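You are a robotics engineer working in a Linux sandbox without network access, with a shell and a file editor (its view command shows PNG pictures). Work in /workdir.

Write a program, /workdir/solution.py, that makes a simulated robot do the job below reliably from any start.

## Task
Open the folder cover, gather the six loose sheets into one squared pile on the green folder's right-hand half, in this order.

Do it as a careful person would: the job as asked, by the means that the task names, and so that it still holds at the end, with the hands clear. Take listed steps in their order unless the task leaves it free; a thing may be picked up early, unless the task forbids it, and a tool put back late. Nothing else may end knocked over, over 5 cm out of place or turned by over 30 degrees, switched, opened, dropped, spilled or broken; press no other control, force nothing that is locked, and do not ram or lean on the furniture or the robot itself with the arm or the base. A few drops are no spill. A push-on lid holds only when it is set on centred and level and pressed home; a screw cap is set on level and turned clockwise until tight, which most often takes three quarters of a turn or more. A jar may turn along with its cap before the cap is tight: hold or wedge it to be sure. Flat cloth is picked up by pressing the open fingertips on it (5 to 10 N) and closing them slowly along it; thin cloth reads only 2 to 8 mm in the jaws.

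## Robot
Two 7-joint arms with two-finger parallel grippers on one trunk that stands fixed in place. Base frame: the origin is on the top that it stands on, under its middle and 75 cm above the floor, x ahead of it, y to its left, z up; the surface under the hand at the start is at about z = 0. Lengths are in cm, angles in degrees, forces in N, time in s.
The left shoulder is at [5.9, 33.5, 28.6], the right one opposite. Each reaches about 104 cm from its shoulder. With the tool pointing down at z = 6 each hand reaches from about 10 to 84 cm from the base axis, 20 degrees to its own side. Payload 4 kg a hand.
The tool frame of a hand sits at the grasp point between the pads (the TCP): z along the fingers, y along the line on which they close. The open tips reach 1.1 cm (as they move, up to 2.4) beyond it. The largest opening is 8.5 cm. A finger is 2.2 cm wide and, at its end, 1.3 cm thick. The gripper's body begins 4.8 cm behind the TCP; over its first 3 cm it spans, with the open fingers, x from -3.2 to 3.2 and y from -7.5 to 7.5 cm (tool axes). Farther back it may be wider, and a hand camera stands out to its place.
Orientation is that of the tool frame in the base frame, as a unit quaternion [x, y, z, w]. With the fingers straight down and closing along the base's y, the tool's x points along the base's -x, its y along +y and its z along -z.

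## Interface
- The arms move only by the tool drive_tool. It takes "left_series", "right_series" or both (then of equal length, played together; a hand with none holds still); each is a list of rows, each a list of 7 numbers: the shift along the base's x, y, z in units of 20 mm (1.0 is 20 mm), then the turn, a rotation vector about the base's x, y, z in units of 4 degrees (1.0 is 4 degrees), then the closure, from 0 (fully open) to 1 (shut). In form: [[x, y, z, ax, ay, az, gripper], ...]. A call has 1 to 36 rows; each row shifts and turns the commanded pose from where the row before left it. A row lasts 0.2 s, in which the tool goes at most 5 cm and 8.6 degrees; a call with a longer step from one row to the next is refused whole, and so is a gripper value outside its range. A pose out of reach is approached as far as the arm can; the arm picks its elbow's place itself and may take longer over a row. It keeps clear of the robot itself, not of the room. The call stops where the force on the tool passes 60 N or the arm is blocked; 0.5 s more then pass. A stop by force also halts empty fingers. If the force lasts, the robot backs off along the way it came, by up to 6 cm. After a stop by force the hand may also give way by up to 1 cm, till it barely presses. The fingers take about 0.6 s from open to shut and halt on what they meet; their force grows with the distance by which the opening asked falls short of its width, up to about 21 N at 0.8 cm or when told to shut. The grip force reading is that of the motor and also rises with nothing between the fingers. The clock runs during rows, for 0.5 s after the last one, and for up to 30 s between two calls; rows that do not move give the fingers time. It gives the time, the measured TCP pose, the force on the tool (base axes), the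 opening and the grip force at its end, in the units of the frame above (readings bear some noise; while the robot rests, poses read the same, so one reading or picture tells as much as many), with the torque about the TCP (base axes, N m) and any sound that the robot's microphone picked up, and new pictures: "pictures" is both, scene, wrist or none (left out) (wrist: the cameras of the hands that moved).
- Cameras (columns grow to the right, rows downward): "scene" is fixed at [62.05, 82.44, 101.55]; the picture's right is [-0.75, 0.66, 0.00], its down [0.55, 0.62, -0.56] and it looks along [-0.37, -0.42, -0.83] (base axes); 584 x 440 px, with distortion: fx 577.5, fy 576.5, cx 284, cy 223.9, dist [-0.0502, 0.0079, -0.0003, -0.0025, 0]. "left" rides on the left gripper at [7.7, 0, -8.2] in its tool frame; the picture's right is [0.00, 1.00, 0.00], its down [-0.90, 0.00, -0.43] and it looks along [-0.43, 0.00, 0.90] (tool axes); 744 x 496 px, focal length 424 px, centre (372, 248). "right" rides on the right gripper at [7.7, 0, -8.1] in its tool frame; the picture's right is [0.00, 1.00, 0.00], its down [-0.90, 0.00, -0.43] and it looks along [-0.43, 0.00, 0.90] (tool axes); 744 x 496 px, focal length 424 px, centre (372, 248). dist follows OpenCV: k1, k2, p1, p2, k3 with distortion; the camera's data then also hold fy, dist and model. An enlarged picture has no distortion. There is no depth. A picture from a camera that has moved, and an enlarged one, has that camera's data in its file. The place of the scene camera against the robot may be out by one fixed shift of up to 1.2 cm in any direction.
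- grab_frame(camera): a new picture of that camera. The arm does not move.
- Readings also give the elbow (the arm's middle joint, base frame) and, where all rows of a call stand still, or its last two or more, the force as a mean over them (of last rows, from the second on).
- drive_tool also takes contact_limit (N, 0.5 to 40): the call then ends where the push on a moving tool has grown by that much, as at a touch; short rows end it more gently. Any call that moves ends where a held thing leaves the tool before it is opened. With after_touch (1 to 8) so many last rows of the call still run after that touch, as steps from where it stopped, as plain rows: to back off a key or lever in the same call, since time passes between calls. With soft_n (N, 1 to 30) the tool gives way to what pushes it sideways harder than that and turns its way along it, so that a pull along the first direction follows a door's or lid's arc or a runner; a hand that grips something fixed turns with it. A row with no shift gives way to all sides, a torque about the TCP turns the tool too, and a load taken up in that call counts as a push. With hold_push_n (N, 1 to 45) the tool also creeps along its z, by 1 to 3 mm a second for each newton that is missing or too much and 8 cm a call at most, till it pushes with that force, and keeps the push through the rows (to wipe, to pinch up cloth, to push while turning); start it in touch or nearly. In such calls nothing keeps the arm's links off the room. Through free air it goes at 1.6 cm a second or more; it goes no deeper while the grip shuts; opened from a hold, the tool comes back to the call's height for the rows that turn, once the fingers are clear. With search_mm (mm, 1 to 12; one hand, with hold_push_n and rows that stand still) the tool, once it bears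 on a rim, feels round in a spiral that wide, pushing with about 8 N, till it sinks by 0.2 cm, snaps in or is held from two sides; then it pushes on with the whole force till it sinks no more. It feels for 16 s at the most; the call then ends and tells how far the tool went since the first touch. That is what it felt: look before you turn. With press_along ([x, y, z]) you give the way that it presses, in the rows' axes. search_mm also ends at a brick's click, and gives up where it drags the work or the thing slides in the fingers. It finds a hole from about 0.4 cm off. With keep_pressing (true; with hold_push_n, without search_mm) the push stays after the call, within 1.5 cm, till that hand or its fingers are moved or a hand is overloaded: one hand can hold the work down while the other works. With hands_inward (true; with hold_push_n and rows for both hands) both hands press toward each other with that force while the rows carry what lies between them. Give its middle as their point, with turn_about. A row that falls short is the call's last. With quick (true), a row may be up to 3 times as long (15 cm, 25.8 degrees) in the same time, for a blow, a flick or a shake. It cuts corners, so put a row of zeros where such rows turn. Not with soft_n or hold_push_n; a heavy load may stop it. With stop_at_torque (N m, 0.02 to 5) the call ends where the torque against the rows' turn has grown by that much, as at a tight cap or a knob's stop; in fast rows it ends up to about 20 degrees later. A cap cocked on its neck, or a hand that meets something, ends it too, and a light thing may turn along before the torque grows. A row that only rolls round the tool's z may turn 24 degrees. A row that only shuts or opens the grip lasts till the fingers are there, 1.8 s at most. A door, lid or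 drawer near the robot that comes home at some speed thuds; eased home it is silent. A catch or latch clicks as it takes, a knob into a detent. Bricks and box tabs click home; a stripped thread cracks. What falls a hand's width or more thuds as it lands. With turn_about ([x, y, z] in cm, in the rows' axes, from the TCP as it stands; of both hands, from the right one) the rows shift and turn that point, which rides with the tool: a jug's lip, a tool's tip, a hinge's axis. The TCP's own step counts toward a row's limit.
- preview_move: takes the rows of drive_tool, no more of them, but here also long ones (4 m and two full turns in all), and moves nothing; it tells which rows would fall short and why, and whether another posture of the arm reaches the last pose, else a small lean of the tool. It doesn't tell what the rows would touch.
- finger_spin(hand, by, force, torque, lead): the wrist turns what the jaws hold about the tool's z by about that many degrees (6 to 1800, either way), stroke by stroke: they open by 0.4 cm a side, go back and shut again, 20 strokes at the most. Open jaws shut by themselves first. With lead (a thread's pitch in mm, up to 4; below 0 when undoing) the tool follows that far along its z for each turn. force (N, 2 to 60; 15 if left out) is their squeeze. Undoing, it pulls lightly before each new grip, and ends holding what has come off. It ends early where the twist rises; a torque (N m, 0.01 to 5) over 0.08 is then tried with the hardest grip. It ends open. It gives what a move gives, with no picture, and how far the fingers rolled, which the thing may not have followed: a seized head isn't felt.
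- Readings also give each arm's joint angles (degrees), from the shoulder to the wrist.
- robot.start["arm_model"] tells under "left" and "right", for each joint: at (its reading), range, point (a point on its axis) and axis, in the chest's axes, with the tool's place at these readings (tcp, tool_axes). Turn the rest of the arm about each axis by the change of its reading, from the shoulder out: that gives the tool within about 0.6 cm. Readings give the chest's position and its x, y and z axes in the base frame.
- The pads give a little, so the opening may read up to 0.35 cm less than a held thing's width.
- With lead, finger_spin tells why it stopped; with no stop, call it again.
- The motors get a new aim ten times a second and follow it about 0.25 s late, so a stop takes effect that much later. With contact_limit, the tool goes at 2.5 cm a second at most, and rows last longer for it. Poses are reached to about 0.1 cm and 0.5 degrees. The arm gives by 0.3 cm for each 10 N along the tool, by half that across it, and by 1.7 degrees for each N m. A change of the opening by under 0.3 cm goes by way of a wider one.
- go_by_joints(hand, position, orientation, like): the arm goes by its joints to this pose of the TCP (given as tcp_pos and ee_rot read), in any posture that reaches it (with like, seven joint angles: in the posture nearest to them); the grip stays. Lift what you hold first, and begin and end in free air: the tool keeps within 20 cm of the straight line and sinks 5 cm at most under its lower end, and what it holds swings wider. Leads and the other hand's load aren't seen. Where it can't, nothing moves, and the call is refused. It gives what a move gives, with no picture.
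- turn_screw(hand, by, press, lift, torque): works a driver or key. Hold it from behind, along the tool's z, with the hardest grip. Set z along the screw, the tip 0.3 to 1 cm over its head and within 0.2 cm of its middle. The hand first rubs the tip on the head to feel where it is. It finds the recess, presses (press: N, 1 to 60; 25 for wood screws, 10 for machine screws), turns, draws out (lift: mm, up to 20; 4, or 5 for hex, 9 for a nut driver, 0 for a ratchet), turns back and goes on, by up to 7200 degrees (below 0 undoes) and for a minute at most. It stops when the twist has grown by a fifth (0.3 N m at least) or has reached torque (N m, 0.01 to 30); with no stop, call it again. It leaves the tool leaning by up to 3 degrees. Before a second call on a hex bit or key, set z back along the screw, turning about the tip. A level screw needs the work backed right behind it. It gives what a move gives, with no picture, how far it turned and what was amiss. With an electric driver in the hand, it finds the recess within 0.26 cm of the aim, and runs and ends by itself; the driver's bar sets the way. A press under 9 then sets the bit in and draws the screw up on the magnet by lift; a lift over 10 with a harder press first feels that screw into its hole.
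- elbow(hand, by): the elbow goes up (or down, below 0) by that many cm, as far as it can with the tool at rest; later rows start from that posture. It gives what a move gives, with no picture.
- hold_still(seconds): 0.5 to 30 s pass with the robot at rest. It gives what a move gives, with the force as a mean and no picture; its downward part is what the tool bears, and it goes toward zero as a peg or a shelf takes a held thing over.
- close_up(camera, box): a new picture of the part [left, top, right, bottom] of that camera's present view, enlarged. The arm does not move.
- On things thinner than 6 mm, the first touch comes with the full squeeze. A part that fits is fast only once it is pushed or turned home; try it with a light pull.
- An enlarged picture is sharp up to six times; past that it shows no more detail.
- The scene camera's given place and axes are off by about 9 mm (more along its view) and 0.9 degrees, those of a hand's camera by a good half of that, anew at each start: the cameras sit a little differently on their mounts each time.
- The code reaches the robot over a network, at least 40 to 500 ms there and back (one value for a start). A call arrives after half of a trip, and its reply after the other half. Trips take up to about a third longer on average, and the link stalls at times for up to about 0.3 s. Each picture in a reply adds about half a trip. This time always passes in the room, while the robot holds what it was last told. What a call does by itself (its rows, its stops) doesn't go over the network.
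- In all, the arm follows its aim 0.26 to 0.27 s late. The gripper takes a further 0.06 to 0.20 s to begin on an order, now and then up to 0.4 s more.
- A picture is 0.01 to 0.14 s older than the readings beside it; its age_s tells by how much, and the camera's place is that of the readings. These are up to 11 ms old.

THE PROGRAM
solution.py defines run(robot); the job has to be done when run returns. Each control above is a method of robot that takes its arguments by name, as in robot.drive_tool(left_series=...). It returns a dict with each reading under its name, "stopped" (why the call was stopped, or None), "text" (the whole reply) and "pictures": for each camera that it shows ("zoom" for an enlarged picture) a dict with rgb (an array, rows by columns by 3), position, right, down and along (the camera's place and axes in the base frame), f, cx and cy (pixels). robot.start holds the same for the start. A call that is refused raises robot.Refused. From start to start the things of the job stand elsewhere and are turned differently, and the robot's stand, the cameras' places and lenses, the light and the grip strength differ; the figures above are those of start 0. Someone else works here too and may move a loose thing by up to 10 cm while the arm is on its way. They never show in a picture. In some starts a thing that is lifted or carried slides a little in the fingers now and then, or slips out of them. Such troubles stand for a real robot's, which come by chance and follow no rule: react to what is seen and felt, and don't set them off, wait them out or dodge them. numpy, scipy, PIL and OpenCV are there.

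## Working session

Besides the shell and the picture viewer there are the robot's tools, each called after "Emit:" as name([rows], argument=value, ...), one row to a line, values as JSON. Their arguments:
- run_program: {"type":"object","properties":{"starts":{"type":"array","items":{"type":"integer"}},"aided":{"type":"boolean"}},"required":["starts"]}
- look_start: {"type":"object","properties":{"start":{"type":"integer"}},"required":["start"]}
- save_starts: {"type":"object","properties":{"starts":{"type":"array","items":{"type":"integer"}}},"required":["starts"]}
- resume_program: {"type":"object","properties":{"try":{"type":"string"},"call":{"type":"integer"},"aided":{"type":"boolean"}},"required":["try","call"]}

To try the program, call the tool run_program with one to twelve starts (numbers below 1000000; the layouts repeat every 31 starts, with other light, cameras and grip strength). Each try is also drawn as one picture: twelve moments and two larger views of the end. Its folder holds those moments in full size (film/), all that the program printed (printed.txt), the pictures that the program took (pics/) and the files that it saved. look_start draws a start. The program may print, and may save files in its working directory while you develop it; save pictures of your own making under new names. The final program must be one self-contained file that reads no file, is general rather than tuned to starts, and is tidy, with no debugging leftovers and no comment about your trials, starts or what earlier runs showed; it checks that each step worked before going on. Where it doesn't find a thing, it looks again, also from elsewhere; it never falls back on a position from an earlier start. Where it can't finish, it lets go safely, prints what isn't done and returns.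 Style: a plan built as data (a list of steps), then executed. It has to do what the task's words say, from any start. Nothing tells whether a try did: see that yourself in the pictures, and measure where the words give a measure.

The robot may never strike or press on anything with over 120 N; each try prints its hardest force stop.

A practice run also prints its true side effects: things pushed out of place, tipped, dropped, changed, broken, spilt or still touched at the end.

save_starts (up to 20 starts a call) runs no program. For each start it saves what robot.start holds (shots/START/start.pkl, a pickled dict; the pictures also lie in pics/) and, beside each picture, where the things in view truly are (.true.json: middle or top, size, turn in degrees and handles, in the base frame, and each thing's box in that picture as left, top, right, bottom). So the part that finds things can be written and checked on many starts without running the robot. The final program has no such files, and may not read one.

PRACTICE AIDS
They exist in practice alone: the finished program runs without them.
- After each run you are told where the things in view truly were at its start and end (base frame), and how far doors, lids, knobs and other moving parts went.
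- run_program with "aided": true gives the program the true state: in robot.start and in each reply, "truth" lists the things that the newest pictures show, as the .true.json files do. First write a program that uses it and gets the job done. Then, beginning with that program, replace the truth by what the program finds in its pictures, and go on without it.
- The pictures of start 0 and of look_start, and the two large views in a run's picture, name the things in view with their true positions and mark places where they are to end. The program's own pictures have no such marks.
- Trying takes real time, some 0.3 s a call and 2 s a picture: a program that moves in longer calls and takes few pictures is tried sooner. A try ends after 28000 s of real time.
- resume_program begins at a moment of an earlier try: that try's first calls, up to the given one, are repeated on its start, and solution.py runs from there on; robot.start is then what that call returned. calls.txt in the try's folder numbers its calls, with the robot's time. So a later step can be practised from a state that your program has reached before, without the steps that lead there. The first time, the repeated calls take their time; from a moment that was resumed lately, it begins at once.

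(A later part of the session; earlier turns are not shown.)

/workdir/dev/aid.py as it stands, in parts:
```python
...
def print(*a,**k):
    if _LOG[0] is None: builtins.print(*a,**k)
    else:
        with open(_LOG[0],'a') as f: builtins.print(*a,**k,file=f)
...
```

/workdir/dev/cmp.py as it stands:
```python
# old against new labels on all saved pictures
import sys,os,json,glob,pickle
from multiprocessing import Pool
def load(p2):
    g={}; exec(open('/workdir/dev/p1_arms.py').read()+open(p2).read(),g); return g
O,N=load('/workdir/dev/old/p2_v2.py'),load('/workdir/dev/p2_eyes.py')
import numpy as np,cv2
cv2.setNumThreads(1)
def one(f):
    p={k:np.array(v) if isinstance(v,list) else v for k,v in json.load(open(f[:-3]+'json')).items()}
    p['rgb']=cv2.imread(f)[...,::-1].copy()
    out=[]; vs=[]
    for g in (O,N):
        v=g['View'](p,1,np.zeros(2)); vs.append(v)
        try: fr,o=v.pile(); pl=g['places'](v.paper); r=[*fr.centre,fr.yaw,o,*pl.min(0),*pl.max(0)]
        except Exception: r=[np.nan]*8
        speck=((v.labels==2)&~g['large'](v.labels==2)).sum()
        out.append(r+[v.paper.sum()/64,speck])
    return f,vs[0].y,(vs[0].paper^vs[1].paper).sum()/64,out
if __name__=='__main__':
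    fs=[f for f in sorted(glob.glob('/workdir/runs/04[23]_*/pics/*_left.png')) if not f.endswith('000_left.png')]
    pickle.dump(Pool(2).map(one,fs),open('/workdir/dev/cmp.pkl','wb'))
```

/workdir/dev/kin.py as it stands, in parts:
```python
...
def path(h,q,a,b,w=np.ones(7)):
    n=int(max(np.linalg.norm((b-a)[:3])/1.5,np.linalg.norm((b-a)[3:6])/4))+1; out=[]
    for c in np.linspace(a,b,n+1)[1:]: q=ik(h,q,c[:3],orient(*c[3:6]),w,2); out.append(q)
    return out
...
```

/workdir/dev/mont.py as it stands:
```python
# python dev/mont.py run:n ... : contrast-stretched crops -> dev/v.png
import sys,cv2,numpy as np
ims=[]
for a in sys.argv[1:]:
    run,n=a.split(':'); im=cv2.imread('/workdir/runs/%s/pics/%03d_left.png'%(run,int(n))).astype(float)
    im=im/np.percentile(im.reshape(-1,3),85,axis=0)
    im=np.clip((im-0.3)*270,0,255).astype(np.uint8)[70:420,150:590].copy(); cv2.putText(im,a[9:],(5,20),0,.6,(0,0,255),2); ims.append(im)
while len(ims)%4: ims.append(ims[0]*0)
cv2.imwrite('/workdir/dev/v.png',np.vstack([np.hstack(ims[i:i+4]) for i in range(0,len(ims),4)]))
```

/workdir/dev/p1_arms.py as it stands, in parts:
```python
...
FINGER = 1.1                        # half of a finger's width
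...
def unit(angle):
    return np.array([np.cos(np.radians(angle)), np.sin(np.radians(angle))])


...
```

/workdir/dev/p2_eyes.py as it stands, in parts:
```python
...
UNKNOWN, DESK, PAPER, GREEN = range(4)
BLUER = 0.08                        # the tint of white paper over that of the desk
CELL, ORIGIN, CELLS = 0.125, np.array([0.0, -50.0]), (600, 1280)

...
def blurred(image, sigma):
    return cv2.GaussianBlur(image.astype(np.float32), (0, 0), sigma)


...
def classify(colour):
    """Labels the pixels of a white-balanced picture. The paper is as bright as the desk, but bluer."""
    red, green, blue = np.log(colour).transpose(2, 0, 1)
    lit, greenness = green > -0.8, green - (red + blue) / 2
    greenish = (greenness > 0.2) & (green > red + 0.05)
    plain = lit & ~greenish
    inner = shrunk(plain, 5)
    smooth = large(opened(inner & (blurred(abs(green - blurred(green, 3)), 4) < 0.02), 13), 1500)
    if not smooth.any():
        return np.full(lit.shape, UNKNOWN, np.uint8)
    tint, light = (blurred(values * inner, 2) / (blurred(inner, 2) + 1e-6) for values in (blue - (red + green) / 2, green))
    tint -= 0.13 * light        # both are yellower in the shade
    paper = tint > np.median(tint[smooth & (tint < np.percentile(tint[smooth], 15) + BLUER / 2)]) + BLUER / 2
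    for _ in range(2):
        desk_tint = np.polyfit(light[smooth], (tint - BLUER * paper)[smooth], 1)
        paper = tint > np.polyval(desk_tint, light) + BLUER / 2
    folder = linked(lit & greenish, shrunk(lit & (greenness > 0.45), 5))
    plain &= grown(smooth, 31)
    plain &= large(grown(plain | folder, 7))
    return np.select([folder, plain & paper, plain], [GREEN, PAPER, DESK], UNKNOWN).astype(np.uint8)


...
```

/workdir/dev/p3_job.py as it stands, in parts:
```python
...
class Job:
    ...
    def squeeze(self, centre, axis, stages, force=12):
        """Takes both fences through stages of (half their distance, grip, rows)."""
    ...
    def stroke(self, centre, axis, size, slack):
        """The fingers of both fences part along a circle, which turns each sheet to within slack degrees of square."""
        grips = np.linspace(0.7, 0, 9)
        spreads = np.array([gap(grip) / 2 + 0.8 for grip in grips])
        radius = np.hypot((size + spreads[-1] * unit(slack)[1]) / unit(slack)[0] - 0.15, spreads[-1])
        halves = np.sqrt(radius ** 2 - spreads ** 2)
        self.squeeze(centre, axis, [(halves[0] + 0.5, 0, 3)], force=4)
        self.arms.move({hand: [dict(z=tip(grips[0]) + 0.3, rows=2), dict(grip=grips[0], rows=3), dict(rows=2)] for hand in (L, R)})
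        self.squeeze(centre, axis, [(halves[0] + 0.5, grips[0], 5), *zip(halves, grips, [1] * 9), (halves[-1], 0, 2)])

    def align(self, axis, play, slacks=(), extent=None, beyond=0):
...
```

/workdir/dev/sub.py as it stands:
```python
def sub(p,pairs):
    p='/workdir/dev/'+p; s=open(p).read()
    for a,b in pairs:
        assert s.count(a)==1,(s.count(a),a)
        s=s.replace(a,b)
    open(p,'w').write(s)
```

View /workdir/dev/v.png

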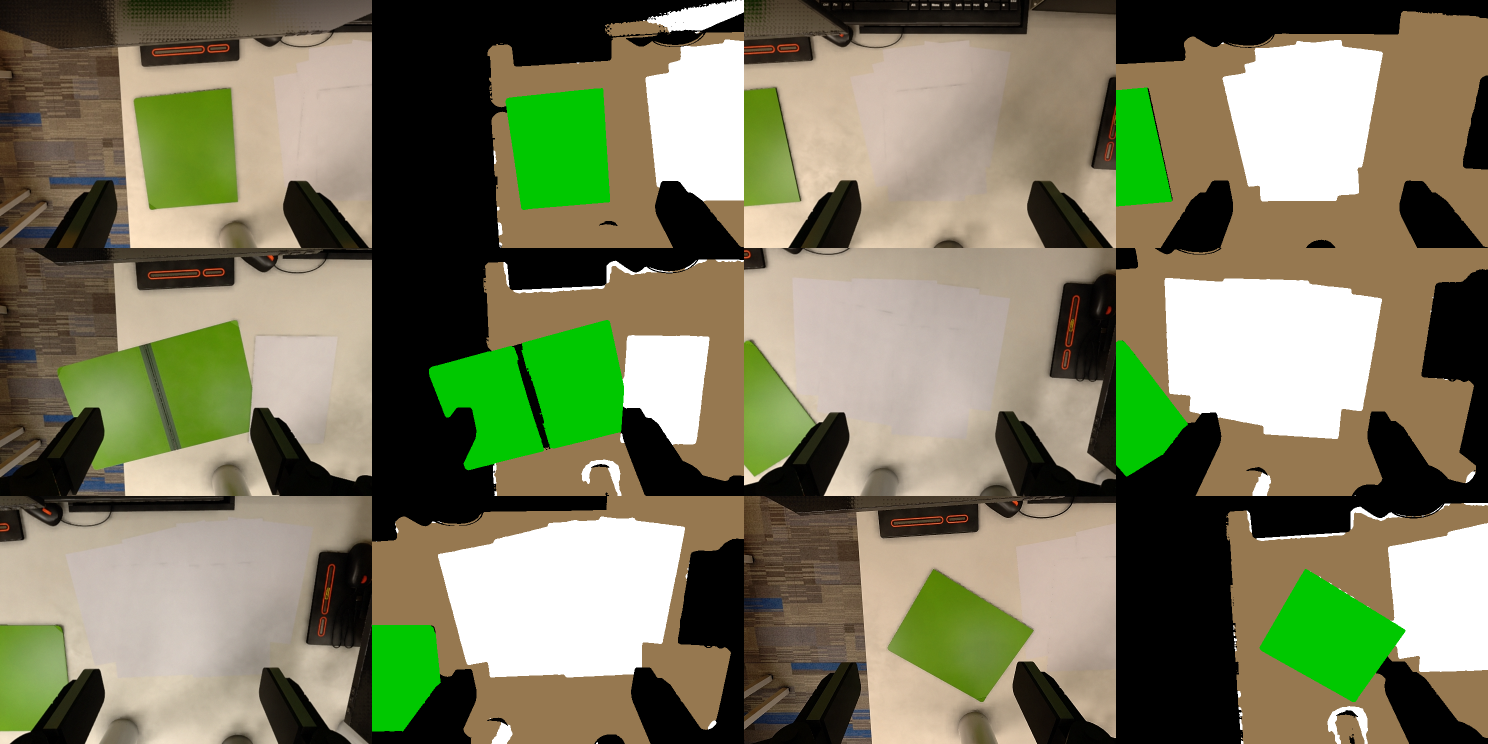

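```bash
cd /workdir; python - <<'E'
import sys; sys.path.insert(0,'/workdir/dev')
from sub import sub
sub('p2_eyes.py',[("""    tint, light = (blurred(values * inner, 2) / (blurred(inner, 2) + 1e-6) for values in (blue - (red + green) / 2, green))
    tint -= 0.13 * light        # both are yellower in the shade
    paper = tint > np.median(tint[smooth & (tint < np.percentile(tint[smooth], 15) + BLUER / 2)]) + BLUER / 2
    for _ in range(2):
        desk_tint = np.polyfit(light[smooth], (tint - BLUER * paper)[smooth], 1)
        paper = tint > np.polyval(desk_tint, light) + BLUER / 2
""","""    shade = np.minimum(-blurred(green * smooth, 6) / (blurred(smooth, 6) + 1e-6), 0.35)     # it yellows desk and paper alike
    blueness = blurred((blue - (red + green) / 2) * inner, 2) / (blurred(inner, 2) + 1e-6) + 0.13 * shade
    tints = blueness[smooth]
    paper = blueness > np.median(tints[tints < np.percentile(tints, 15) + 0.04]) + 0.04
"""),
("BLUER = 0.08                        # the tint of white paper over that of the desk\n","")])
E
cat > dev/cmp2.py <<'E'
import pickle,numpy as np
np.set_printoptions(precision=2,suppress=True,linewidth=200)
res=pickle.load(open('/workdir/dev/cmp.pkl','rb'))
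d=np.array([r[2] for r in res]); print(len(res),np.percentile(d,[50,90,99,100]))
for r in sorted(res,key=lambda r:-r[2])[:10]:
    print(r[0][14:-9],'y%.0f diff %.0f'%(r[1],r[2]),np.array(r[3][0][3:]),np.array(r[3][1][3:]))
o=np.array([r[3] for r in res]); y=np.array([r[1] for r in res])
pile=(o[:,:,3].min(1)<0.75)&(abs(o[:,0,1]-y)<9)
print(pile.sum(),'overhang old/new',np.percentile(o[pile,0,3],[50,90,99]),np.percentile(o[pile,1,3],[50,90,99]),'centre/yaw diff',np.percentile(abs(o[pile,0,:3]-o[pile,1,:3]),99,axis=0))
print('specks',np.percentile(o[:,0,9],[50,90,99,100]),np.percentile(o[:,1,9],[50,90,99,100]))
for r in sorted(res,key=lambda r:-r[3][1][9])[:5]: print(r[0][14:-9],'y%.0f'%r[1],r[3][1][9])
rs=[r for r,p in zip(res,pile) if p]
for r in sorted(rs,key=lambda r:-abs(r[3][0][3]-r[3][1][3]))[:5]: print(r[0][14:-9],'y%.0f'%r[1],np.array(r[3][0]),np.array(r[3][1]))
E
time python dev/cmp.py; python dev/cmp2.py
```

```text
757 [  7.09  13.97  27.8  588.53]
043_start400/pics/115 y5 diff 589 [   22.08    11.62   -15.38    59.      56.75  1967.38 15129.  ] [  18.27   15.88  -15.38   58.62   24.38 1378.91    0.  ]
043_start400/pics/094 y10 diff 469 [   22.24    15.12   -15.25    59.      42.88  1855.58 18315.  ] [  16.77   15.88  -15.12   58.62   24.62 1386.89  101.  ]
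043_start400/pics/071 y5 diff 275 [   18.84    15.12   -15.12    58.88    34.38  1649.97 25548.  ] [  16.6    16.    -15.     58.62   24.5  1375.19    0.  ]
043_start400/pics/044 y3 diff 112 [   20.42    14.88   -15.12    58.75    25.88  1484.31 19971.  ] [  18.13   15.88  -15.     58.5    24.38 1372.36    0.  ]
043_start400/pics/013 y5 diff 77 [  29.92   16.62  -38.12   58.38   23.62 2049.36  145.  ] [  38.93   16.62  -38.5    58.62   23.62 2119.77    0.  ]
043_start372/pics/013 y5 diff 29 [  37.1    23.12  -16.25   63.75   44.12 2001.17    0.  ] [  38.52   23.25  -16.38   63.88   44.   2009.31    0.  ]
042_start351/pics/010 y5 diff 29 [  28.41   23.    -36.12   63.5    24.25 2001.61    0.  ] [  38.65   22.88  -36.38   63.62   24.12 2016.12  145.  ]
043_start400/pics/113 y14 diff 28 [  17.21   15.5   -15.38   58.62   24.62 1412.86 1592.  ] [  16.92   15.62  -15.38   58.38   24.38 1387.59  130.  ]
042_start368/pics/011 y5 diff 28 [  39.71   22.62  -38.12   64.75   24.75 2174.75    0.  ] [  41.14   22.5   -38.38   64.88   24.75 2189.12  267.  ]
043_start372/pics/015 y14 diff 28 [  38.31   23.12  -16.     63.75   44.12 2010.03    0.  ] [  37.19   23.12  -16.25   63.75   44.12 2017.59  917.  ]
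129 overhang old/new [0.23 0.51 0.81] [0.2  0.41 0.66] centre/yaw diff [0.12 0.41 0.7 ]
specks [    1.     147.8   2382.68 25548.  ] [ 151.    725.   1191.56 6218.  ]
043_start400/pics/068 y46 6218
043_start400/pics/111 y54 5187
043_start400/pics/091 y54 5135
043_start400/pics/089 y45 4837
043_start394/pics/247 y51 1398
042_start344/pics/248 y36 [ 35.28  28.21 -89.71   7.82  17.    13.25  46.62  34.38 578.73   2.  ] [ 31.77  23.83   0.03   0.12  17.    13.38  46.62  34.38 575.36   0.  ]
043_start397/pics/242 y23 [ 32.09  23.9   -0.19   0.56  17.    13.38  47.12  35.   645.16 137.  ] [ 32.14  24.13  -0.57   0.15  17.12  13.5   47.    34.88 631.86 368.  ]
042_start344/pics/228 y22 [ 31.8   23.47   0.43   0.6   16.88  12.88  46.62  34.62 632.3   27.  ] [ 31.84  23.72   0.62   0.22  17.    13.    46.62  34.5  620.73  66.  ]
043_start397/pics/265 y23 [ 32.11  23.79  -0.15   0.55  16.88  13.12  47.25  34.88 642.98  82.  ] [ 32.17  23.86  -0.35   0.24  17.25  13.25  47.25  34.75 634.98 356.  ]
043_start387/pics/289 y5 [ 32.31   5.62  -0.13   0.4   17.25  -5.    47.38  16.5  638.22   0.  ] [ 32.25   5.65  -0.03   0.15  17.25  -5.    47.25  16.25 631.5  128.  ]
real	5m26.201s
user	9m26.154s
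sys	0m39.650s
```

```bash
cd /workdir; python dev/mont.py $(for r in 372 397 389 390 394 395 396 401 387 378 373; do n=$(ls runs/043_start$r/pics/*left.png | tail -1 | sed 's/.*\///; s/_left.png//'); echo 043_start$r:$((10#$n)); done) 042_start351:296
```

```text
(no output)
```

View /workdir/dev/v.png

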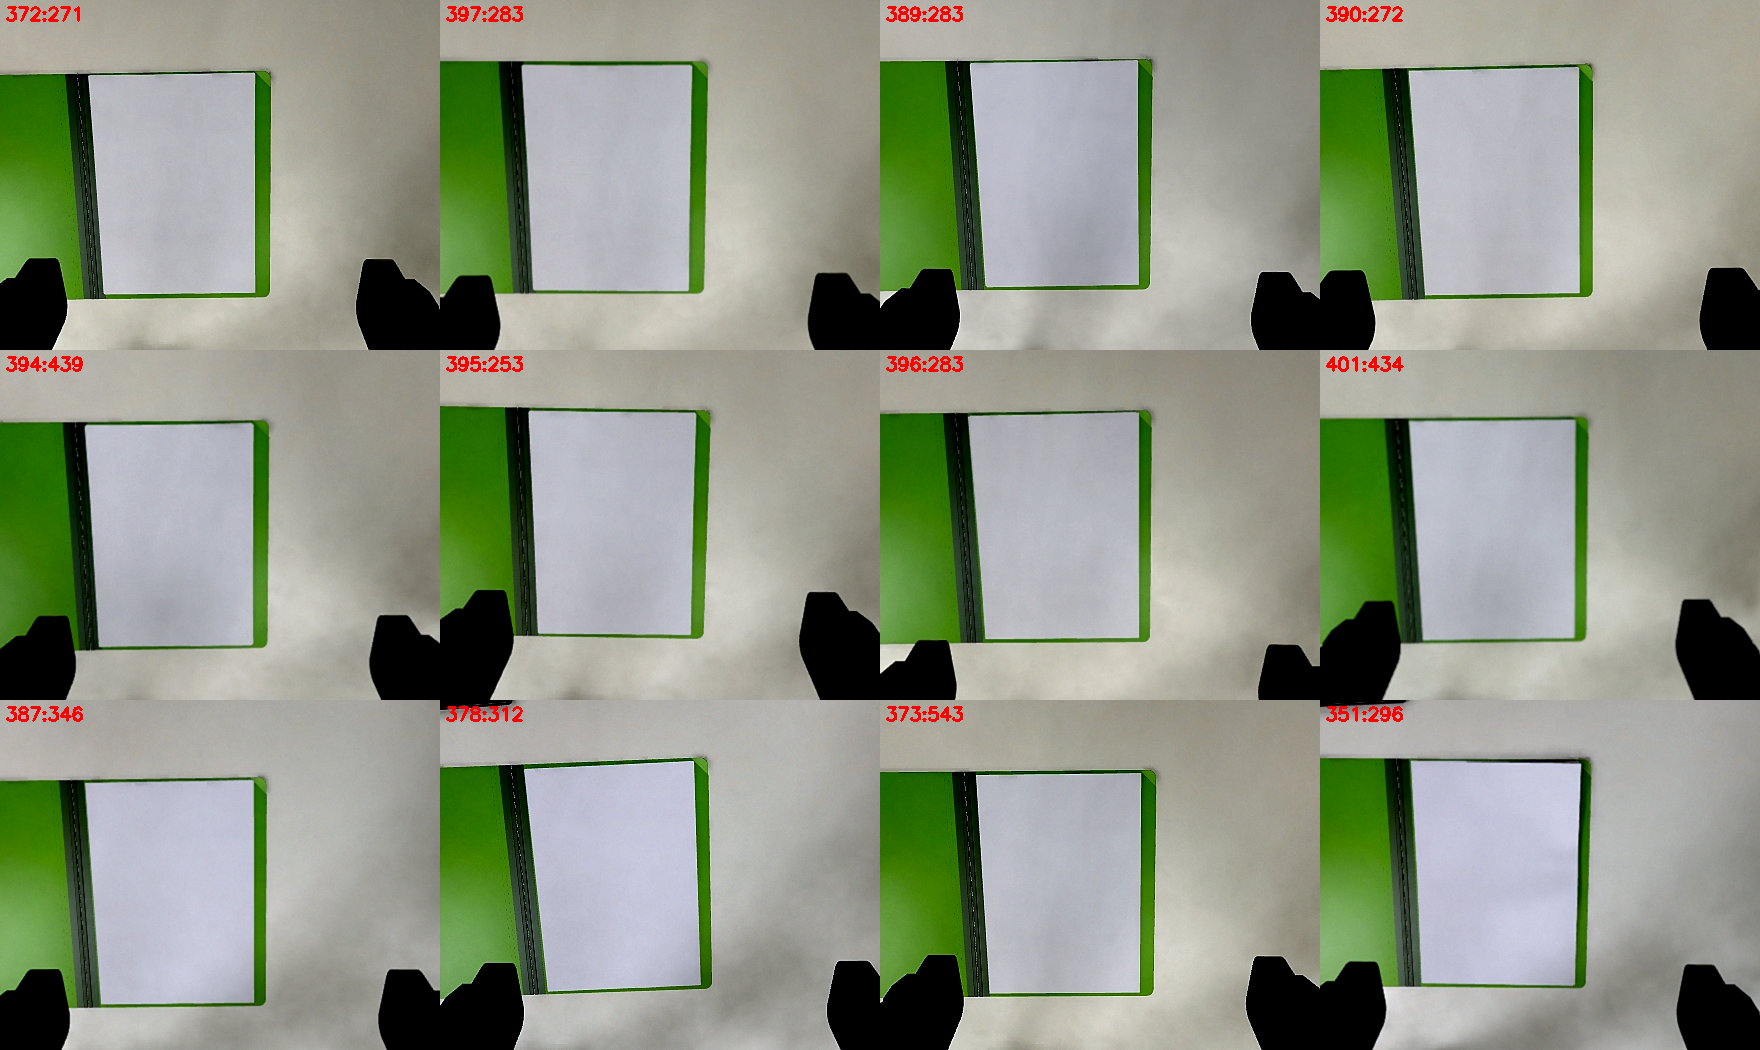

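```bash
cd /workdir; python - <<'E'
import pickle,numpy as np,glob,os,re
res=pickle.load(open('dev/cmp.pkl','rb'))
by={}
for r in res: by.setdefault(r[0].split('/')[3],[]).append((int(r[0].split('/')[-1][:3]),r[1],r[3][1]))
out=[]
for run,ps in by.items():
    steps=[l.strip()[6:] for l in open('runs/%s/printed.txt'%run) if l.startswith('Step')]
    looks=[[ps[0]]]
    for p in ps[1:]:
        if p[0]-looks[-1][-1][0]<=4: looks[-1].append(p)
        else: looks.append([p])
    if len(looks)!=len(steps)+1: print(run,'?',len(looks),len(steps)); continue
    best=[min(l,key=lambda p:abs(p[1]-(p[2][5]+p[2][7])/2) if p[2][8]>500 else 99) for l in looks]
    s=run[9:]+' '
    for i,st in enumerate(steps):
        if st.startswith(('push the ends','turn the sheets','square')):
            n,y,v=best[i+1]; s+='| %s@%d %.1fx%.1f '%(st[:4],n,v[6]-v[4],v[7]-v[5])
            if st.startswith('turn the sheets') and steps[i+1]==st: out+=['%s:%d'%(run,best[i][0]),'%s:%d'%(run,n)]
    print(s)
open('dev/twice.txt','w').write(' '.join(out))
E
python dev/mont.py $(cut -d' ' -f1-16 dev/twice.txt)
```

```text
344 | push@130 33.9x26.4 | turn@158 34.4x21.4 | squa@208 29.6x21.5 
346 | push@135 33.6x26.9 | turn@162 33.8x21.8 | squa@201 29.8x21.2 
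350 | push@159 34.6x27.1 | turn@186 35.0x22.0 | squa@224 30.1x21.4 
351 | push@145 33.9x26.5 | turn@172 35.4x27.1 | turn@198 34.1x22.2 | squa@236 29.8x21.4 
352 | push@147 34.6x28.8 | turn@187 35.1x21.8 | squa@224 30.4x21.4 
353 | push@130 33.8x25.4 | turn@157 33.8x21.0 | squa@194 29.6x21.2 
354 | push@167 33.8x27.0 | turn@194 35.0x21.1 | squa@231 29.6x21.1 
355 | push@151 33.8x27.5 | turn@190 32.4x20.9 | squa@227 29.2x21.1 
357 | push@145 34.0x26.6 | turn@171 34.2x21.5 | squa@207 29.6x21.1 
368 | push@142 36.0x28.0 | turn@169 36.9x26.6 | turn@195 36.5x23.4 | squa@232 31.0x22.1 | squa@267 30.9x22.1 
372 | push@131 33.9x27.4 | turn@159 33.8x21.4 | squa@198 29.5x21.0 
373 | push@131 33.5x26.8 | turn@159 34.4x21.2 | squa@198 29.5x20.9 | turn@325 29.4x21.0 | turn@449 31.0x22.9 | squa@485 29.5x20.8 
378 | push@164 34.4x27.2 | turn@190 34.9x24.8 | turn@215 34.1x21.6 | squa@252 29.9x21.5 
387 | push@148 34.1x27.6 | turn@175 35.5x24.1 | turn@202 35.1x22.0 | squa@239 30.0x21.9 | squa@274 30.0x21.2 
389 | push@131 33.9x27.2 | turn@158 35.6x24.0 | turn@184 34.6x22.0 | squa@222 29.9x21.1 
390 | push@149 34.9x27.2 | turn@176 35.1x22.0 | squa@212 30.5x21.8 
394 | push@133 34.4x26.4 | turn@161 36.6x24.8 | turn@187 37.1x21.0 | squa@226 30.2x21.8 | turn@345 34.8x21.9 | squa@381 30.0x21.2 
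395 | push@128 34.1x27.2 | turn@155 36.5x21.9 | squa@193 30.0x21.4 
396 | push@131 34.5x28.8 | turn@159 34.6x25.4 | turn@186 33.9x21.5 | squa@223 29.9x21.4 
397 | push@130 34.9x26.9 | turn@158 36.8x26.9 | turn@185 34.5x21.5 | squa@222 30.2x21.4 
400 
401 | push@134 33.4x26.6 | turn@162 34.8x21.0 | squa@201 29.2x20.9 | turn@341 29.2x20.9 | squa@376 29.2x21.0 
```

View /workdir/dev/v.png

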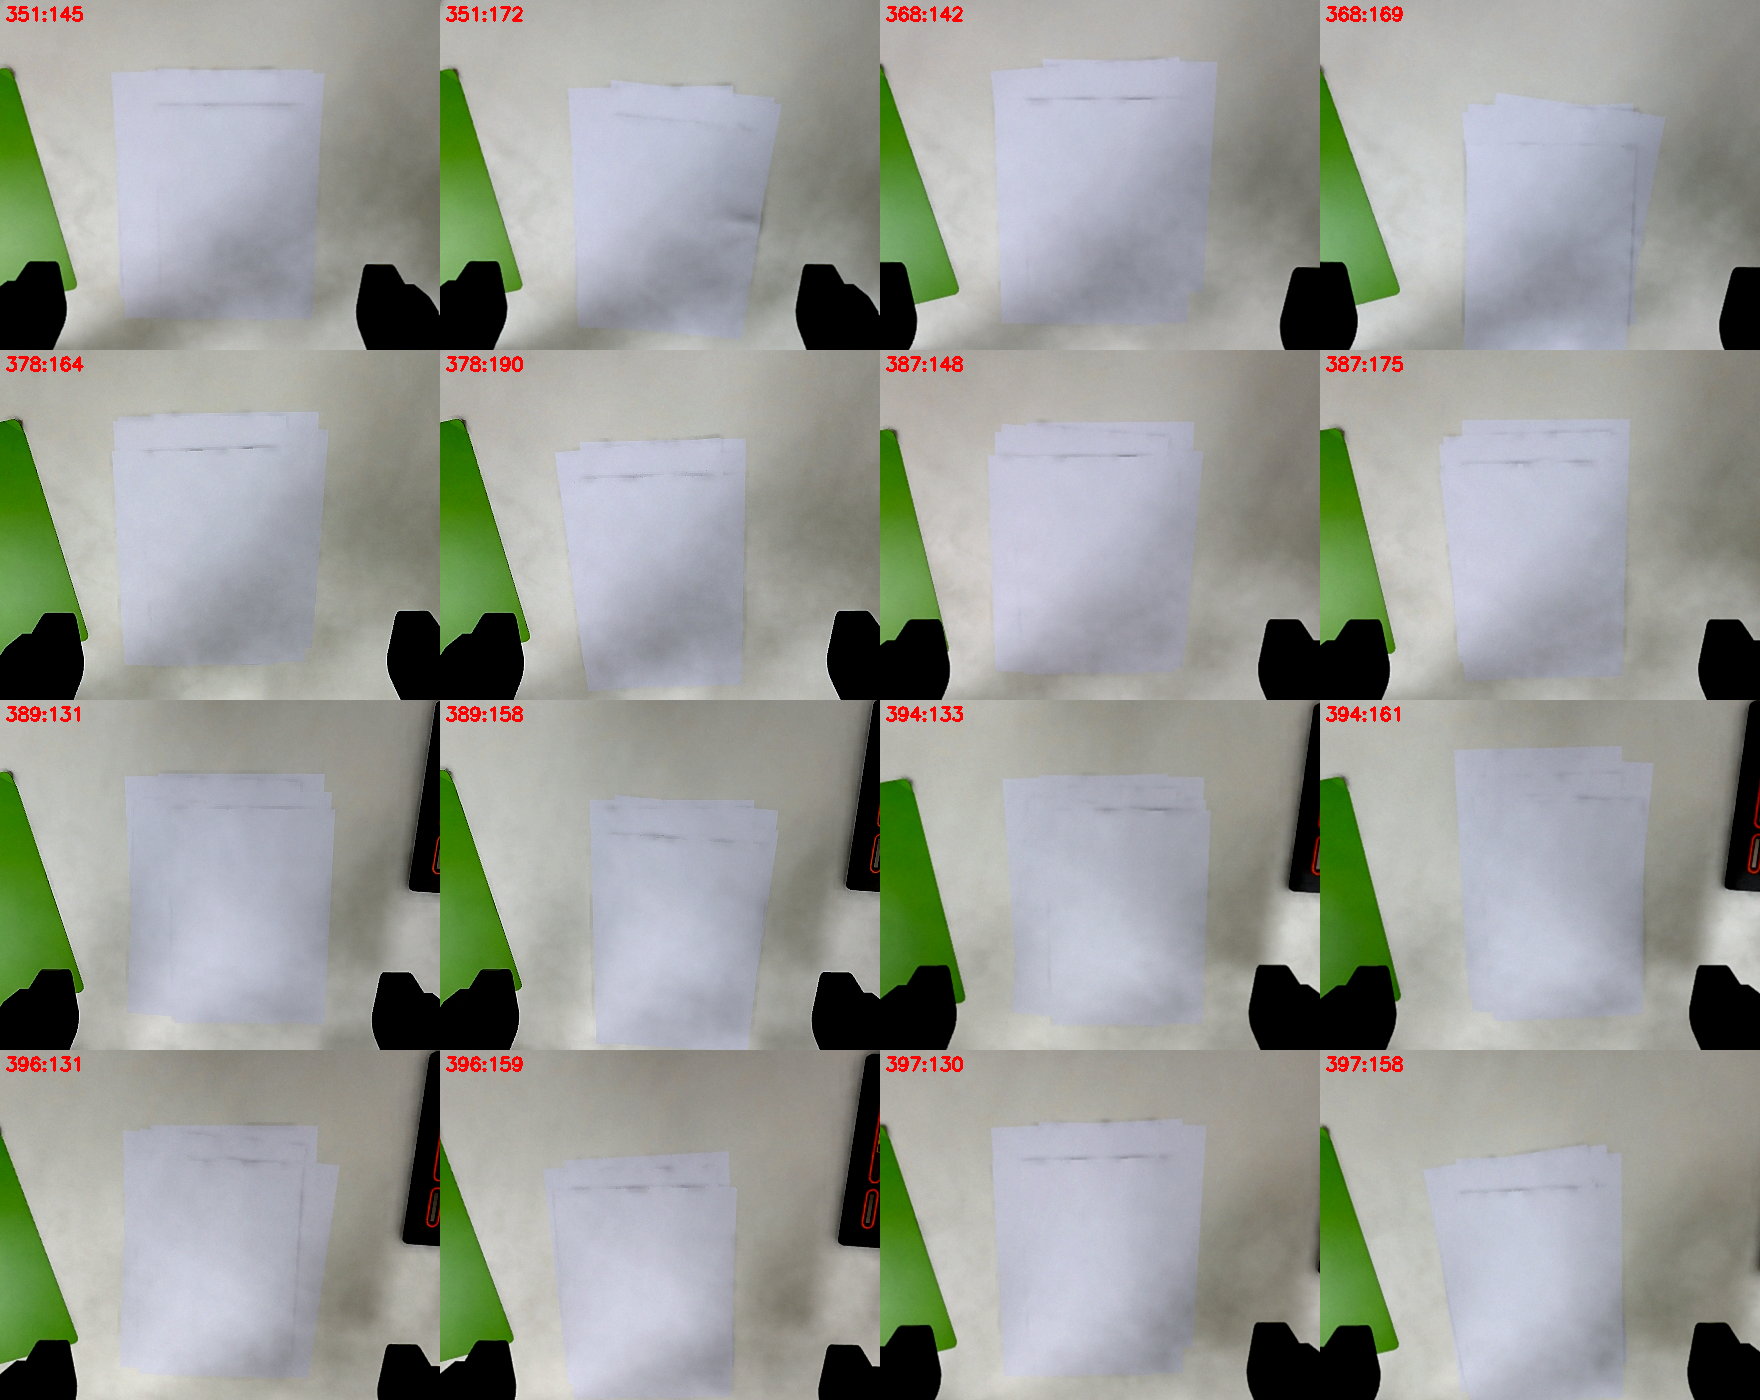

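```bash
cd /workdir; python - <<'E'
import sys; sys.path.insert(0,'/workdir/dev')
from sub import sub
sub('p3_job.py',[("""        self.squeeze(centre, axis, [(halves[0] + 0.5, 0, 3)], force=4)
""","""        standing = (self.arms.aim[L][:2] - centre) @ unit(axis) - FINGER
        clear = max(halves[0] + 0.5, standing + 1)      # the fingers hop as they shut, and must not come down on an edge
        self.squeeze(centre, axis, [(clear, 0, 4)], force=4)
"""),
("""        self.squeeze(centre, axis, [(halves[0] + 0.5, grips[0], 5), *zip(halves, grips, [1] * 9), (halves[-1], 0, 2)])
""","""        self.squeeze(centre, axis, [(clear, grips[0], 5), *zip(halves, grips, [3] + [1] * 8), (halves[-1], 0, 2)])
""")])
E
cat dev/p1_arms.py dev/p2_eyes.py dev/p3_job.py > solution.py; cp solution.py dev/old/sol_v3.py; diff dev/old/sol_v2.py solution.py; python -c "import solution"
```

```text
283c283
<     """Labels the pixels of a white-balanced picture. White paper is a little bluer than the desk."""
---
>     """Labels the pixels of a white-balanced picture. The paper is as bright as the desk, but bluer."""
292c292,293
<     blueness = blurred((blue - (red + green) / 2) * inner, 2) / (blurred(inner, 2) + 1e-6)
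---
>     shade = np.minimum(-blurred(green * smooth, 6) / (blurred(smooth, 6) + 1e-6), 0.35)     # it yellows desk and paper alike
>     blueness = blurred((blue - (red + green) / 2) * inner, 2) / (blurred(inner, 2) + 1e-6) + 0.13 * shade
294c295
<     paper = blueness > np.median(tints[tints < np.percentile(tints, 15) + 0.04]) + 0.038
---
>     paper = blueness > np.median(tints[tints < np.percentile(tints, 15) + 0.04]) + 0.04
711c712,714
<         self.squeeze(centre, axis, [(halves[0] + 0.5, 0, 3)], force=4)
---
>         standing = (self.arms.aim[L][:2] - centre) @ unit(axis) - FINGER
>         clear = max(halves[0] + 0.5, standing + 1)      # the fingers hop as they shut, and must not come down on an edge
>         self.squeeze(centre, axis, [(clear, 0, 4)], force=4)
713c716
<         self.squeeze(centre, axis, [(halves[0] + 0.5, grips[0], 5), *zip(halves, grips, [1] * 9), (halves[-1], 0, 2)])
---
>         self.squeeze(centre, axis, [(clear, grips[0], 5), *zip(halves, grips, [3] + [1] * 8), (halves[-1], 0, 2)])
826a830,831
>         if y < -2:      # the lowest sheet may be hooked on the edge that was slipped under it: a step back frees it
>             self.arms.slide(4, {R: [dict(rows=2), dict(at=pile.at(*grab - 1.3), rows=4), {}]})
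```

Emit:
run_program(starts=[431,425,432,404,413,430,406,412,416,423,429,433])

```text
start 431: the program ran to its end; ended at 667 s after 242 calls; force stops 0; side effects: none; picture: runs/049_start431/film.png
truly, at the start (base frame, cm): folder cover middle [31.1, 37.6, 0.4], turned to -0.3 degrees (shut 0.0, open 180.0); sheet of paper middle [37.8, 11.5, 0.0]; sheet of paper middle [41.6, -3.3, 0.0]; sheet of paper middle [42.9, -24.7, 0.0]; sheet of paper middle [43.2, -14.6, 0.1]; sheet of paper middle [33.0, 3.5, 0.1]; sheet of paper middle [32.9, -17.2, 0.1]; green folder middle [31.1, 38.2, 0.3], turned 96.0 degrees; left monitor screen middle [58.5, 45.4, 25.3], turned to 0.0 degrees (shut 0.0, open 12.0); left monitor tilt joint middle [61.5, 45.6, 26.2], turned to 1.7 degrees (shut -5.0, open 22.0); left monitor height slide middle [64.2, 46.1, 26.3], slid to 4.82 (shut 0.0, open 10.0); left monitor dimmer key middle [57.3, 27.5, 12.5], slid to -0.0 (shut 0.0, open 0.2); right ctrl key middle [65.1, 1.9, 4.1], slid to -0.0 (shut 0.0, open 0.3); menu key middle [65.1, 4.2, 4.1], slid to -0.0 (shut 0.0, open 0.3); left key middle [65.1, -0.7, 4.1], slid to -0.0 (shut 0.0, open 0.3); sym key middle [65.1, 6.6, 4.1], slid to -0.0 (shut 0.0, open 0.3)
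truly, at the end (base frame, cm): folder cover middle [35.5, 46.5, 0.3], turned to 179.0 degrees (shut 0.0, open 180.0); sheet of paper middle [35.6, 22.8, 0.2]; sheet of paper middle [35.6, 22.9, 0.3]; sheet of paper middle [35.6, 22.9, 0.3]; green folder middle [35.5, 22.6, 0.3], turned -90.0 degrees; left monitor power key middle [57.6, 22.7, 12.5], slid to -0.0 (shut 0.0, open 0.2); left monitor brighter key middle [57.4, 25.3, 12.5], slid to -0.0 (shut 0.0, open 0.2); left monitor dimmer key middle [57.3, 27.5, 12.5], slid to -0.0 (shut 0.0, open 0.2); left monitor screen middle [58.5, 45.4, 25.3], turned to 0.0 degrees (shut 0.0, open 12.0); left monitor tilt joint middle [61.5, 45.6, 26.2], turned to 1.7 degrees (shut -5.0, open 22.0); left monitor height slide middle [64.2, 46.1, 26.3], slid to 4.82 (shut 0.0, open 10.0); right monitor dimmer key middle [19.7, -41.9, 11.8], slid to -0.0 (shut 0.0, open 0.2)
truly, parts that move: folder cover turns from 0 (shut) to 180 (open) degrees: -0.3 at the start, -0.3 to -0.3 on the way, -0.3 at the end; left monitor screen turns from 0 (shut) to 12 (open) degrees: 0 at the start, 0 to 0 on the way, 0 at the end; left monitor tilt joint turns from -5 (shut) to 22 (open) degrees: 1.7 at the start, 1.7 to 1.7 on the way, 1.7 at the end; left monitor height slide slides from 0 (shut) to 100 (open) mm: 48.2 at the start, 48.2 to 48.2 on the way, 48.2 at the end; left monitor dimmer key slides from 0 (shut) to 2 (open) mm: -0 at the start, -0 to -0 on the way, -0 at the end; right ctrl key slides from 0 (shut) to 3 (open) mm: -0 at the start, -0 to -0 on the way, -0 at the end; menu key slides from 0 (shut) to 3 (open) mm: -0 at the start, -0 to -0 on the way, -0 at the end; left key slides from 0 (shut) to 3 (open) mm: -0 at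 the start, -0 to -0 on the way, -0 at the end
Step: draw the farthest sheets in
Step: push the sheets out of the way
Step: slide the folder clear of the sheets
Step: clear a place for the folder
Step: turn the folder between the hands
Step: turn the folder between the hands
Step: open the cover
Step: draw the sheets away from the things behind them
Step: turn the sheets straight
Step: square the pile
Step: bring the pile over the folder's corner
Step: slip the folder under the pile
Step: slide the pile to the middle of the folder's right-hand half
Done: the cover is open and the squared pile lies on the folder's right-hand half.

start 425: the program ran to its end; ended at 644 s after 242 calls; force stops 0; side effects: none; picture: runs/049_start425/film.png
truly, at the start (base frame, cm): folder cover middle [26.7, 63.5, 0.4], turned to -0.3 degrees (shut 0.0, open 180.0); sheet of paper middle [47.8, 36.5, 0.0]; sheet of paper middle [51.6, 21.7, 0.0]; sheet of paper middle [52.9, 0.3, 0.0]; sheet of paper middle [53.2, 10.4, 0.1]; sheet of paper middle [43.0, 28.5, 0.1]; sheet of paper middle [42.9, 7.8, 0.1]; green folder middle [26.8, 62.9, 0.3], turned -76.0 degrees; right monitor screen middle [47.0, -19.8, 25.2], turned to 1.6 degrees (shut 0.0, open 12.0); right monitor tilt joint middle [46.8, -22.7, 26.2], turned to 0.0 degrees (shut -5.0, open 22.0); right monitor height slide middle [48.0, -24.6, 26.2], slid to 4.67 (shut 0.0, open 10.0); right monitor dimmer key middle [29.7, -16.9, 11.8], slid to -0.0 (shut 0.0, open 0.2); right monitor brighter key middle [27.5, -16.8, 11.7], slid to -0.0 (shut 0.0, open 0.2)
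truly, at the end (base frame, cm): folder cover middle [34.9, 51.2, 0.3], turned to 179.0 degrees (shut 0.0, open 180.0); sheet of paper middle [35.3, 27.0, 0.2]; sheet of paper middle [35.3, 27.0, 0.2]; sheet of paper middle [35.3, 27.2, 0.3]; sheet of paper middle [35.3, 27.3, 0.3]; green folder middle [35.1, 27.2, 0.3], turned -90.0 degrees; right monitor power key middle [24.9, -16.7, 11.6], slid to -0.0 (shut 0.0, open 0.2); right monitor brighter key middle [27.5, -16.8, 11.7], slid to -0.0 (shut 0.0, open 0.2); right mouse cord middle [42.0, -21.4, 1.3]; right monitor screen middle [47.0, -19.8, 25.2], turned to 1.6 degrees (shut 0.0, open 12.0); right monitor tilt joint middle [46.8, -22.7, 26.2], turned to 0.0 degrees (shut -5.0, open 22.0); right monitor height slide middle [48.0, -24.6, 26.2], slid to 4.67 (shut 0.0, open 10.0); right monitor middle [48.2, -21.9, 17.3], turned 177.0 degrees; paper clip middle [50.3, -16.2, 1.2], turned 177.0 degrees
truly, parts that move: folder cover turns from 0 (shut) to 180 (open) degrees: -0.3 at the start, -0.3 to -0.3 on the way, -0.3 at the end; right monitor screen turns from 0 (shut) to 12 (open) degrees: 1.6 at the start, 1.6 to 1.6 on the way, 1.6 at the end; right monitor tilt joint turns from -5 (shut) to 22 (open) degrees: 0 at the start, 0 to 0 on the way, 0 at the end; right monitor height slide slides from 0 (shut) to 100 (open) mm: 46.7 at the start, 46.7 to 46.7 on the way, 46.7 at the end; right monitor dimmer key slides from 0 (shut) to 2 (open) mm: -0 at the start, -0 to -0 on the way, -0 at the end; right monitor brighter key slides from 0 (shut) to 2 (open) mm: -0 at the start, -0 to -0 on the way, -0 at the end; left monitor power key slides from 0 (shut) to 2 (open) mm: -0 at the start, -0 to -0 on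 the way, -0 at the end; left monitor brighter key slides from 0 (shut) to 2 (open) mm: -0 at the start, -0 to -0 on the way, -0 at the end
Step: draw the farthest sheets in
Step: push the sheets out of the way
Step: clear a place for the folder
Step: turn the folder between the hands
Step: open the cover
Step: push the ends of the sheets together
Step: turn the sheets straight
Step: square the pile
Step: set the open folder beside the pile
Step: set the open folder beside the pile
Step: bring the pile over the folder's corner
Step: slip the folder under the pile
Step: slide the pile to the middle of the folder's right-hand half
Done: the cover is open and the squared pile lies on the folder's right-hand half.

start 432: the program ran to its end; ended at 608 s after 231 calls; force stops 0; side effects: none; picture: runs/049_start432/film.png
truly, at the start (base frame, cm): folder cover middle [33.6, 67.2, 0.4], turned to -0.3 degrees (shut 0.0, open 180.0); sheet of paper middle [47.8, 36.5, 0.0]; sheet of paper middle [51.6, 21.7, 0.0]; sheet of paper middle [52.9, 0.3, 0.0]; sheet of paper middle [53.2, 10.4, 0.1]; sheet of paper middle [43.0, 28.5, 0.1]; sheet of paper middle [42.9, 7.8, 0.1]; green folder middle [33.0, 67.0, 0.3], turned -157.0 degrees; right monitor screen middle [47.0, -19.8, 25.2], turned to 1.6 degrees (shut 0.0, open 12.0); right monitor dimmer key middle [29.7, -16.9, 11.8], slid to -0.0 (shut 0.0, open 0.2); right monitor brighter key middle [27.5, -16.8, 11.7], slid to -0.0 (shut 0.0, open 0.2); right monitor middle [48.2, -21.9, 17.3], turned 177.0 degrees; paper clip middle [50.3, -16.2, 1.2], turned 177.0 degrees; right mouse cord middle [42.0, -21.4, 1.3]; left monitor screen middle [68.6, 70.4, 25.3], turned to 0.0 degrees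 (shut 0.0, open 12.0); right mouse right button middle [54.4, -21.3, 3.3], slid to -0.0 (shut 0.0, open 0.1)
truly, at the end (base frame, cm): folder cover middle [36.8, 51.4, 0.3], turned to 179.0 degrees (shut 0.0, open 180.0); sheet of paper middle [37.0, 27.8, 0.2]; sheet of paper middle [37.0, 27.9, 0.2]; sheet of paper middle [37.0, 27.9, 0.2]; sheet of paper middle [37.0, 27.8, 0.3]; green folder middle [36.9, 27.5, 0.3], turned -90.0 degrees; right monitor power key middle [24.9, -16.7, 11.6], slid to -0.0 (shut 0.0, open 0.2); right monitor brighter key middle [27.5, -16.8, 11.7], slid to -0.0 (shut 0.0, open 0.2); right monitor dimmer key middle [29.7, -16.9, 11.8], slid to -0.0 (shut 0.0, open 0.2); right mouse cord middle [42.0, -21.4, 1.3]; right monitor screen middle [47.0, -19.8, 25.2], turned to 1.6 degrees (shut 0.0, open 12.0); right monitor middle [48.2, -21.9, 17.3], turned 177.0 degrees; paper clip middle [50.3, -16.2, 1.2], turned 177.0 degrees; mouse cord plug middle [47.8, -23.9, 1.5], turned -4.0 degrees
truly, parts that move: folder cover turns from 0 (shut) to 180 (open) degrees: -0.3 at the start, -0.3 to -0.3 on the way, -0.3 at the end; right monitor screen turns from 0 (shut) to 12 (open) degrees: 1.6 at the start, 1.6 to 1.6 on the way, 1.6 at the end; right monitor dimmer key slides from 0 (shut) to 2 (open) mm: -0 at the start, -0 to -0 on the way, -0 at the end; right monitor brighter key slides from 0 (shut) to 2 (open) mm: -0 at the start, -0 to -0 on the way, -0 at the end; left monitor screen turns from 0 (shut) to 12 (open) degrees: 0 at the start, 0 to 0 on the way, 0 at the end; right mouse right button slides from 0 (shut) to 1 (open) mm: -0 at the start, -0 to -0 on the way, -0 at the end; left monitor dimmer key slides from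 0 (shut) to 2 (open) mm: -0 at the start, -0 to -0 on the way, -0 at the end; left monitor brighter key slides from 0 (shut) to 2 (open) mm: -0 at the start, -0 to -0 on the way, -0 at the end
Step: draw the farthest sheets in
Step: push the sheets out of the way
Step: clear a place for the folder
Step: turn the folder between the hands
Step: open the cover
Step: push the ends of the sheets together
Step: turn the sheets straight
Step: square the pile
Step: set the open folder beside the pile
Step: bring the pile over the folder's corner
Step: slip the folder under the pile
Step: slide the pile to the middle of the folder's right-hand half
Done: the cover is open and the squared pile lies on the folder's right-hand half.

start 404: the program ran to its end; ended at 610 s after 231 calls; force stops 0; side effects: none; picture: runs/049_start404/film.png
truly, at the start (base frame, cm): folder cover middle [23.6, 63.9, 0.4], turned to -0.3 degrees (shut 0.0, open 180.0); sheet of paper middle [47.8, 36.5, 0.0]; sheet of paper middle [51.6, 21.7, 0.0]; sheet of paper middle [52.9, 0.3, 0.0]; sheet of paper middle [53.2, 10.4, 0.1]; sheet of paper middle [43.0, 28.5, 0.1]; sheet of paper middle [42.9, 7.8, 0.1]; green folder middle [23.1, 63.7, 0.3], turned -163.0 degrees; right monitor screen middle [47.0, -19.8, 25.2], turned to 1.6 degrees (shut 0.0, open 12.0); right monitor dimmer key middle [29.7, -16.9, 11.8], slid to -0.0 (shut 0.0, open 0.2); right monitor brighter key middle [27.5, -16.8, 11.7], slid to -0.0 (shut 0.0, open 0.2); right monitor middle [48.2, -21.9, 17.3], turned 177.0 degrees; paper clip middle [50.3, -16.2, 1.2], turned 177.0 degrees; right mouse cord middle [42.0, -21.4, 1.3]
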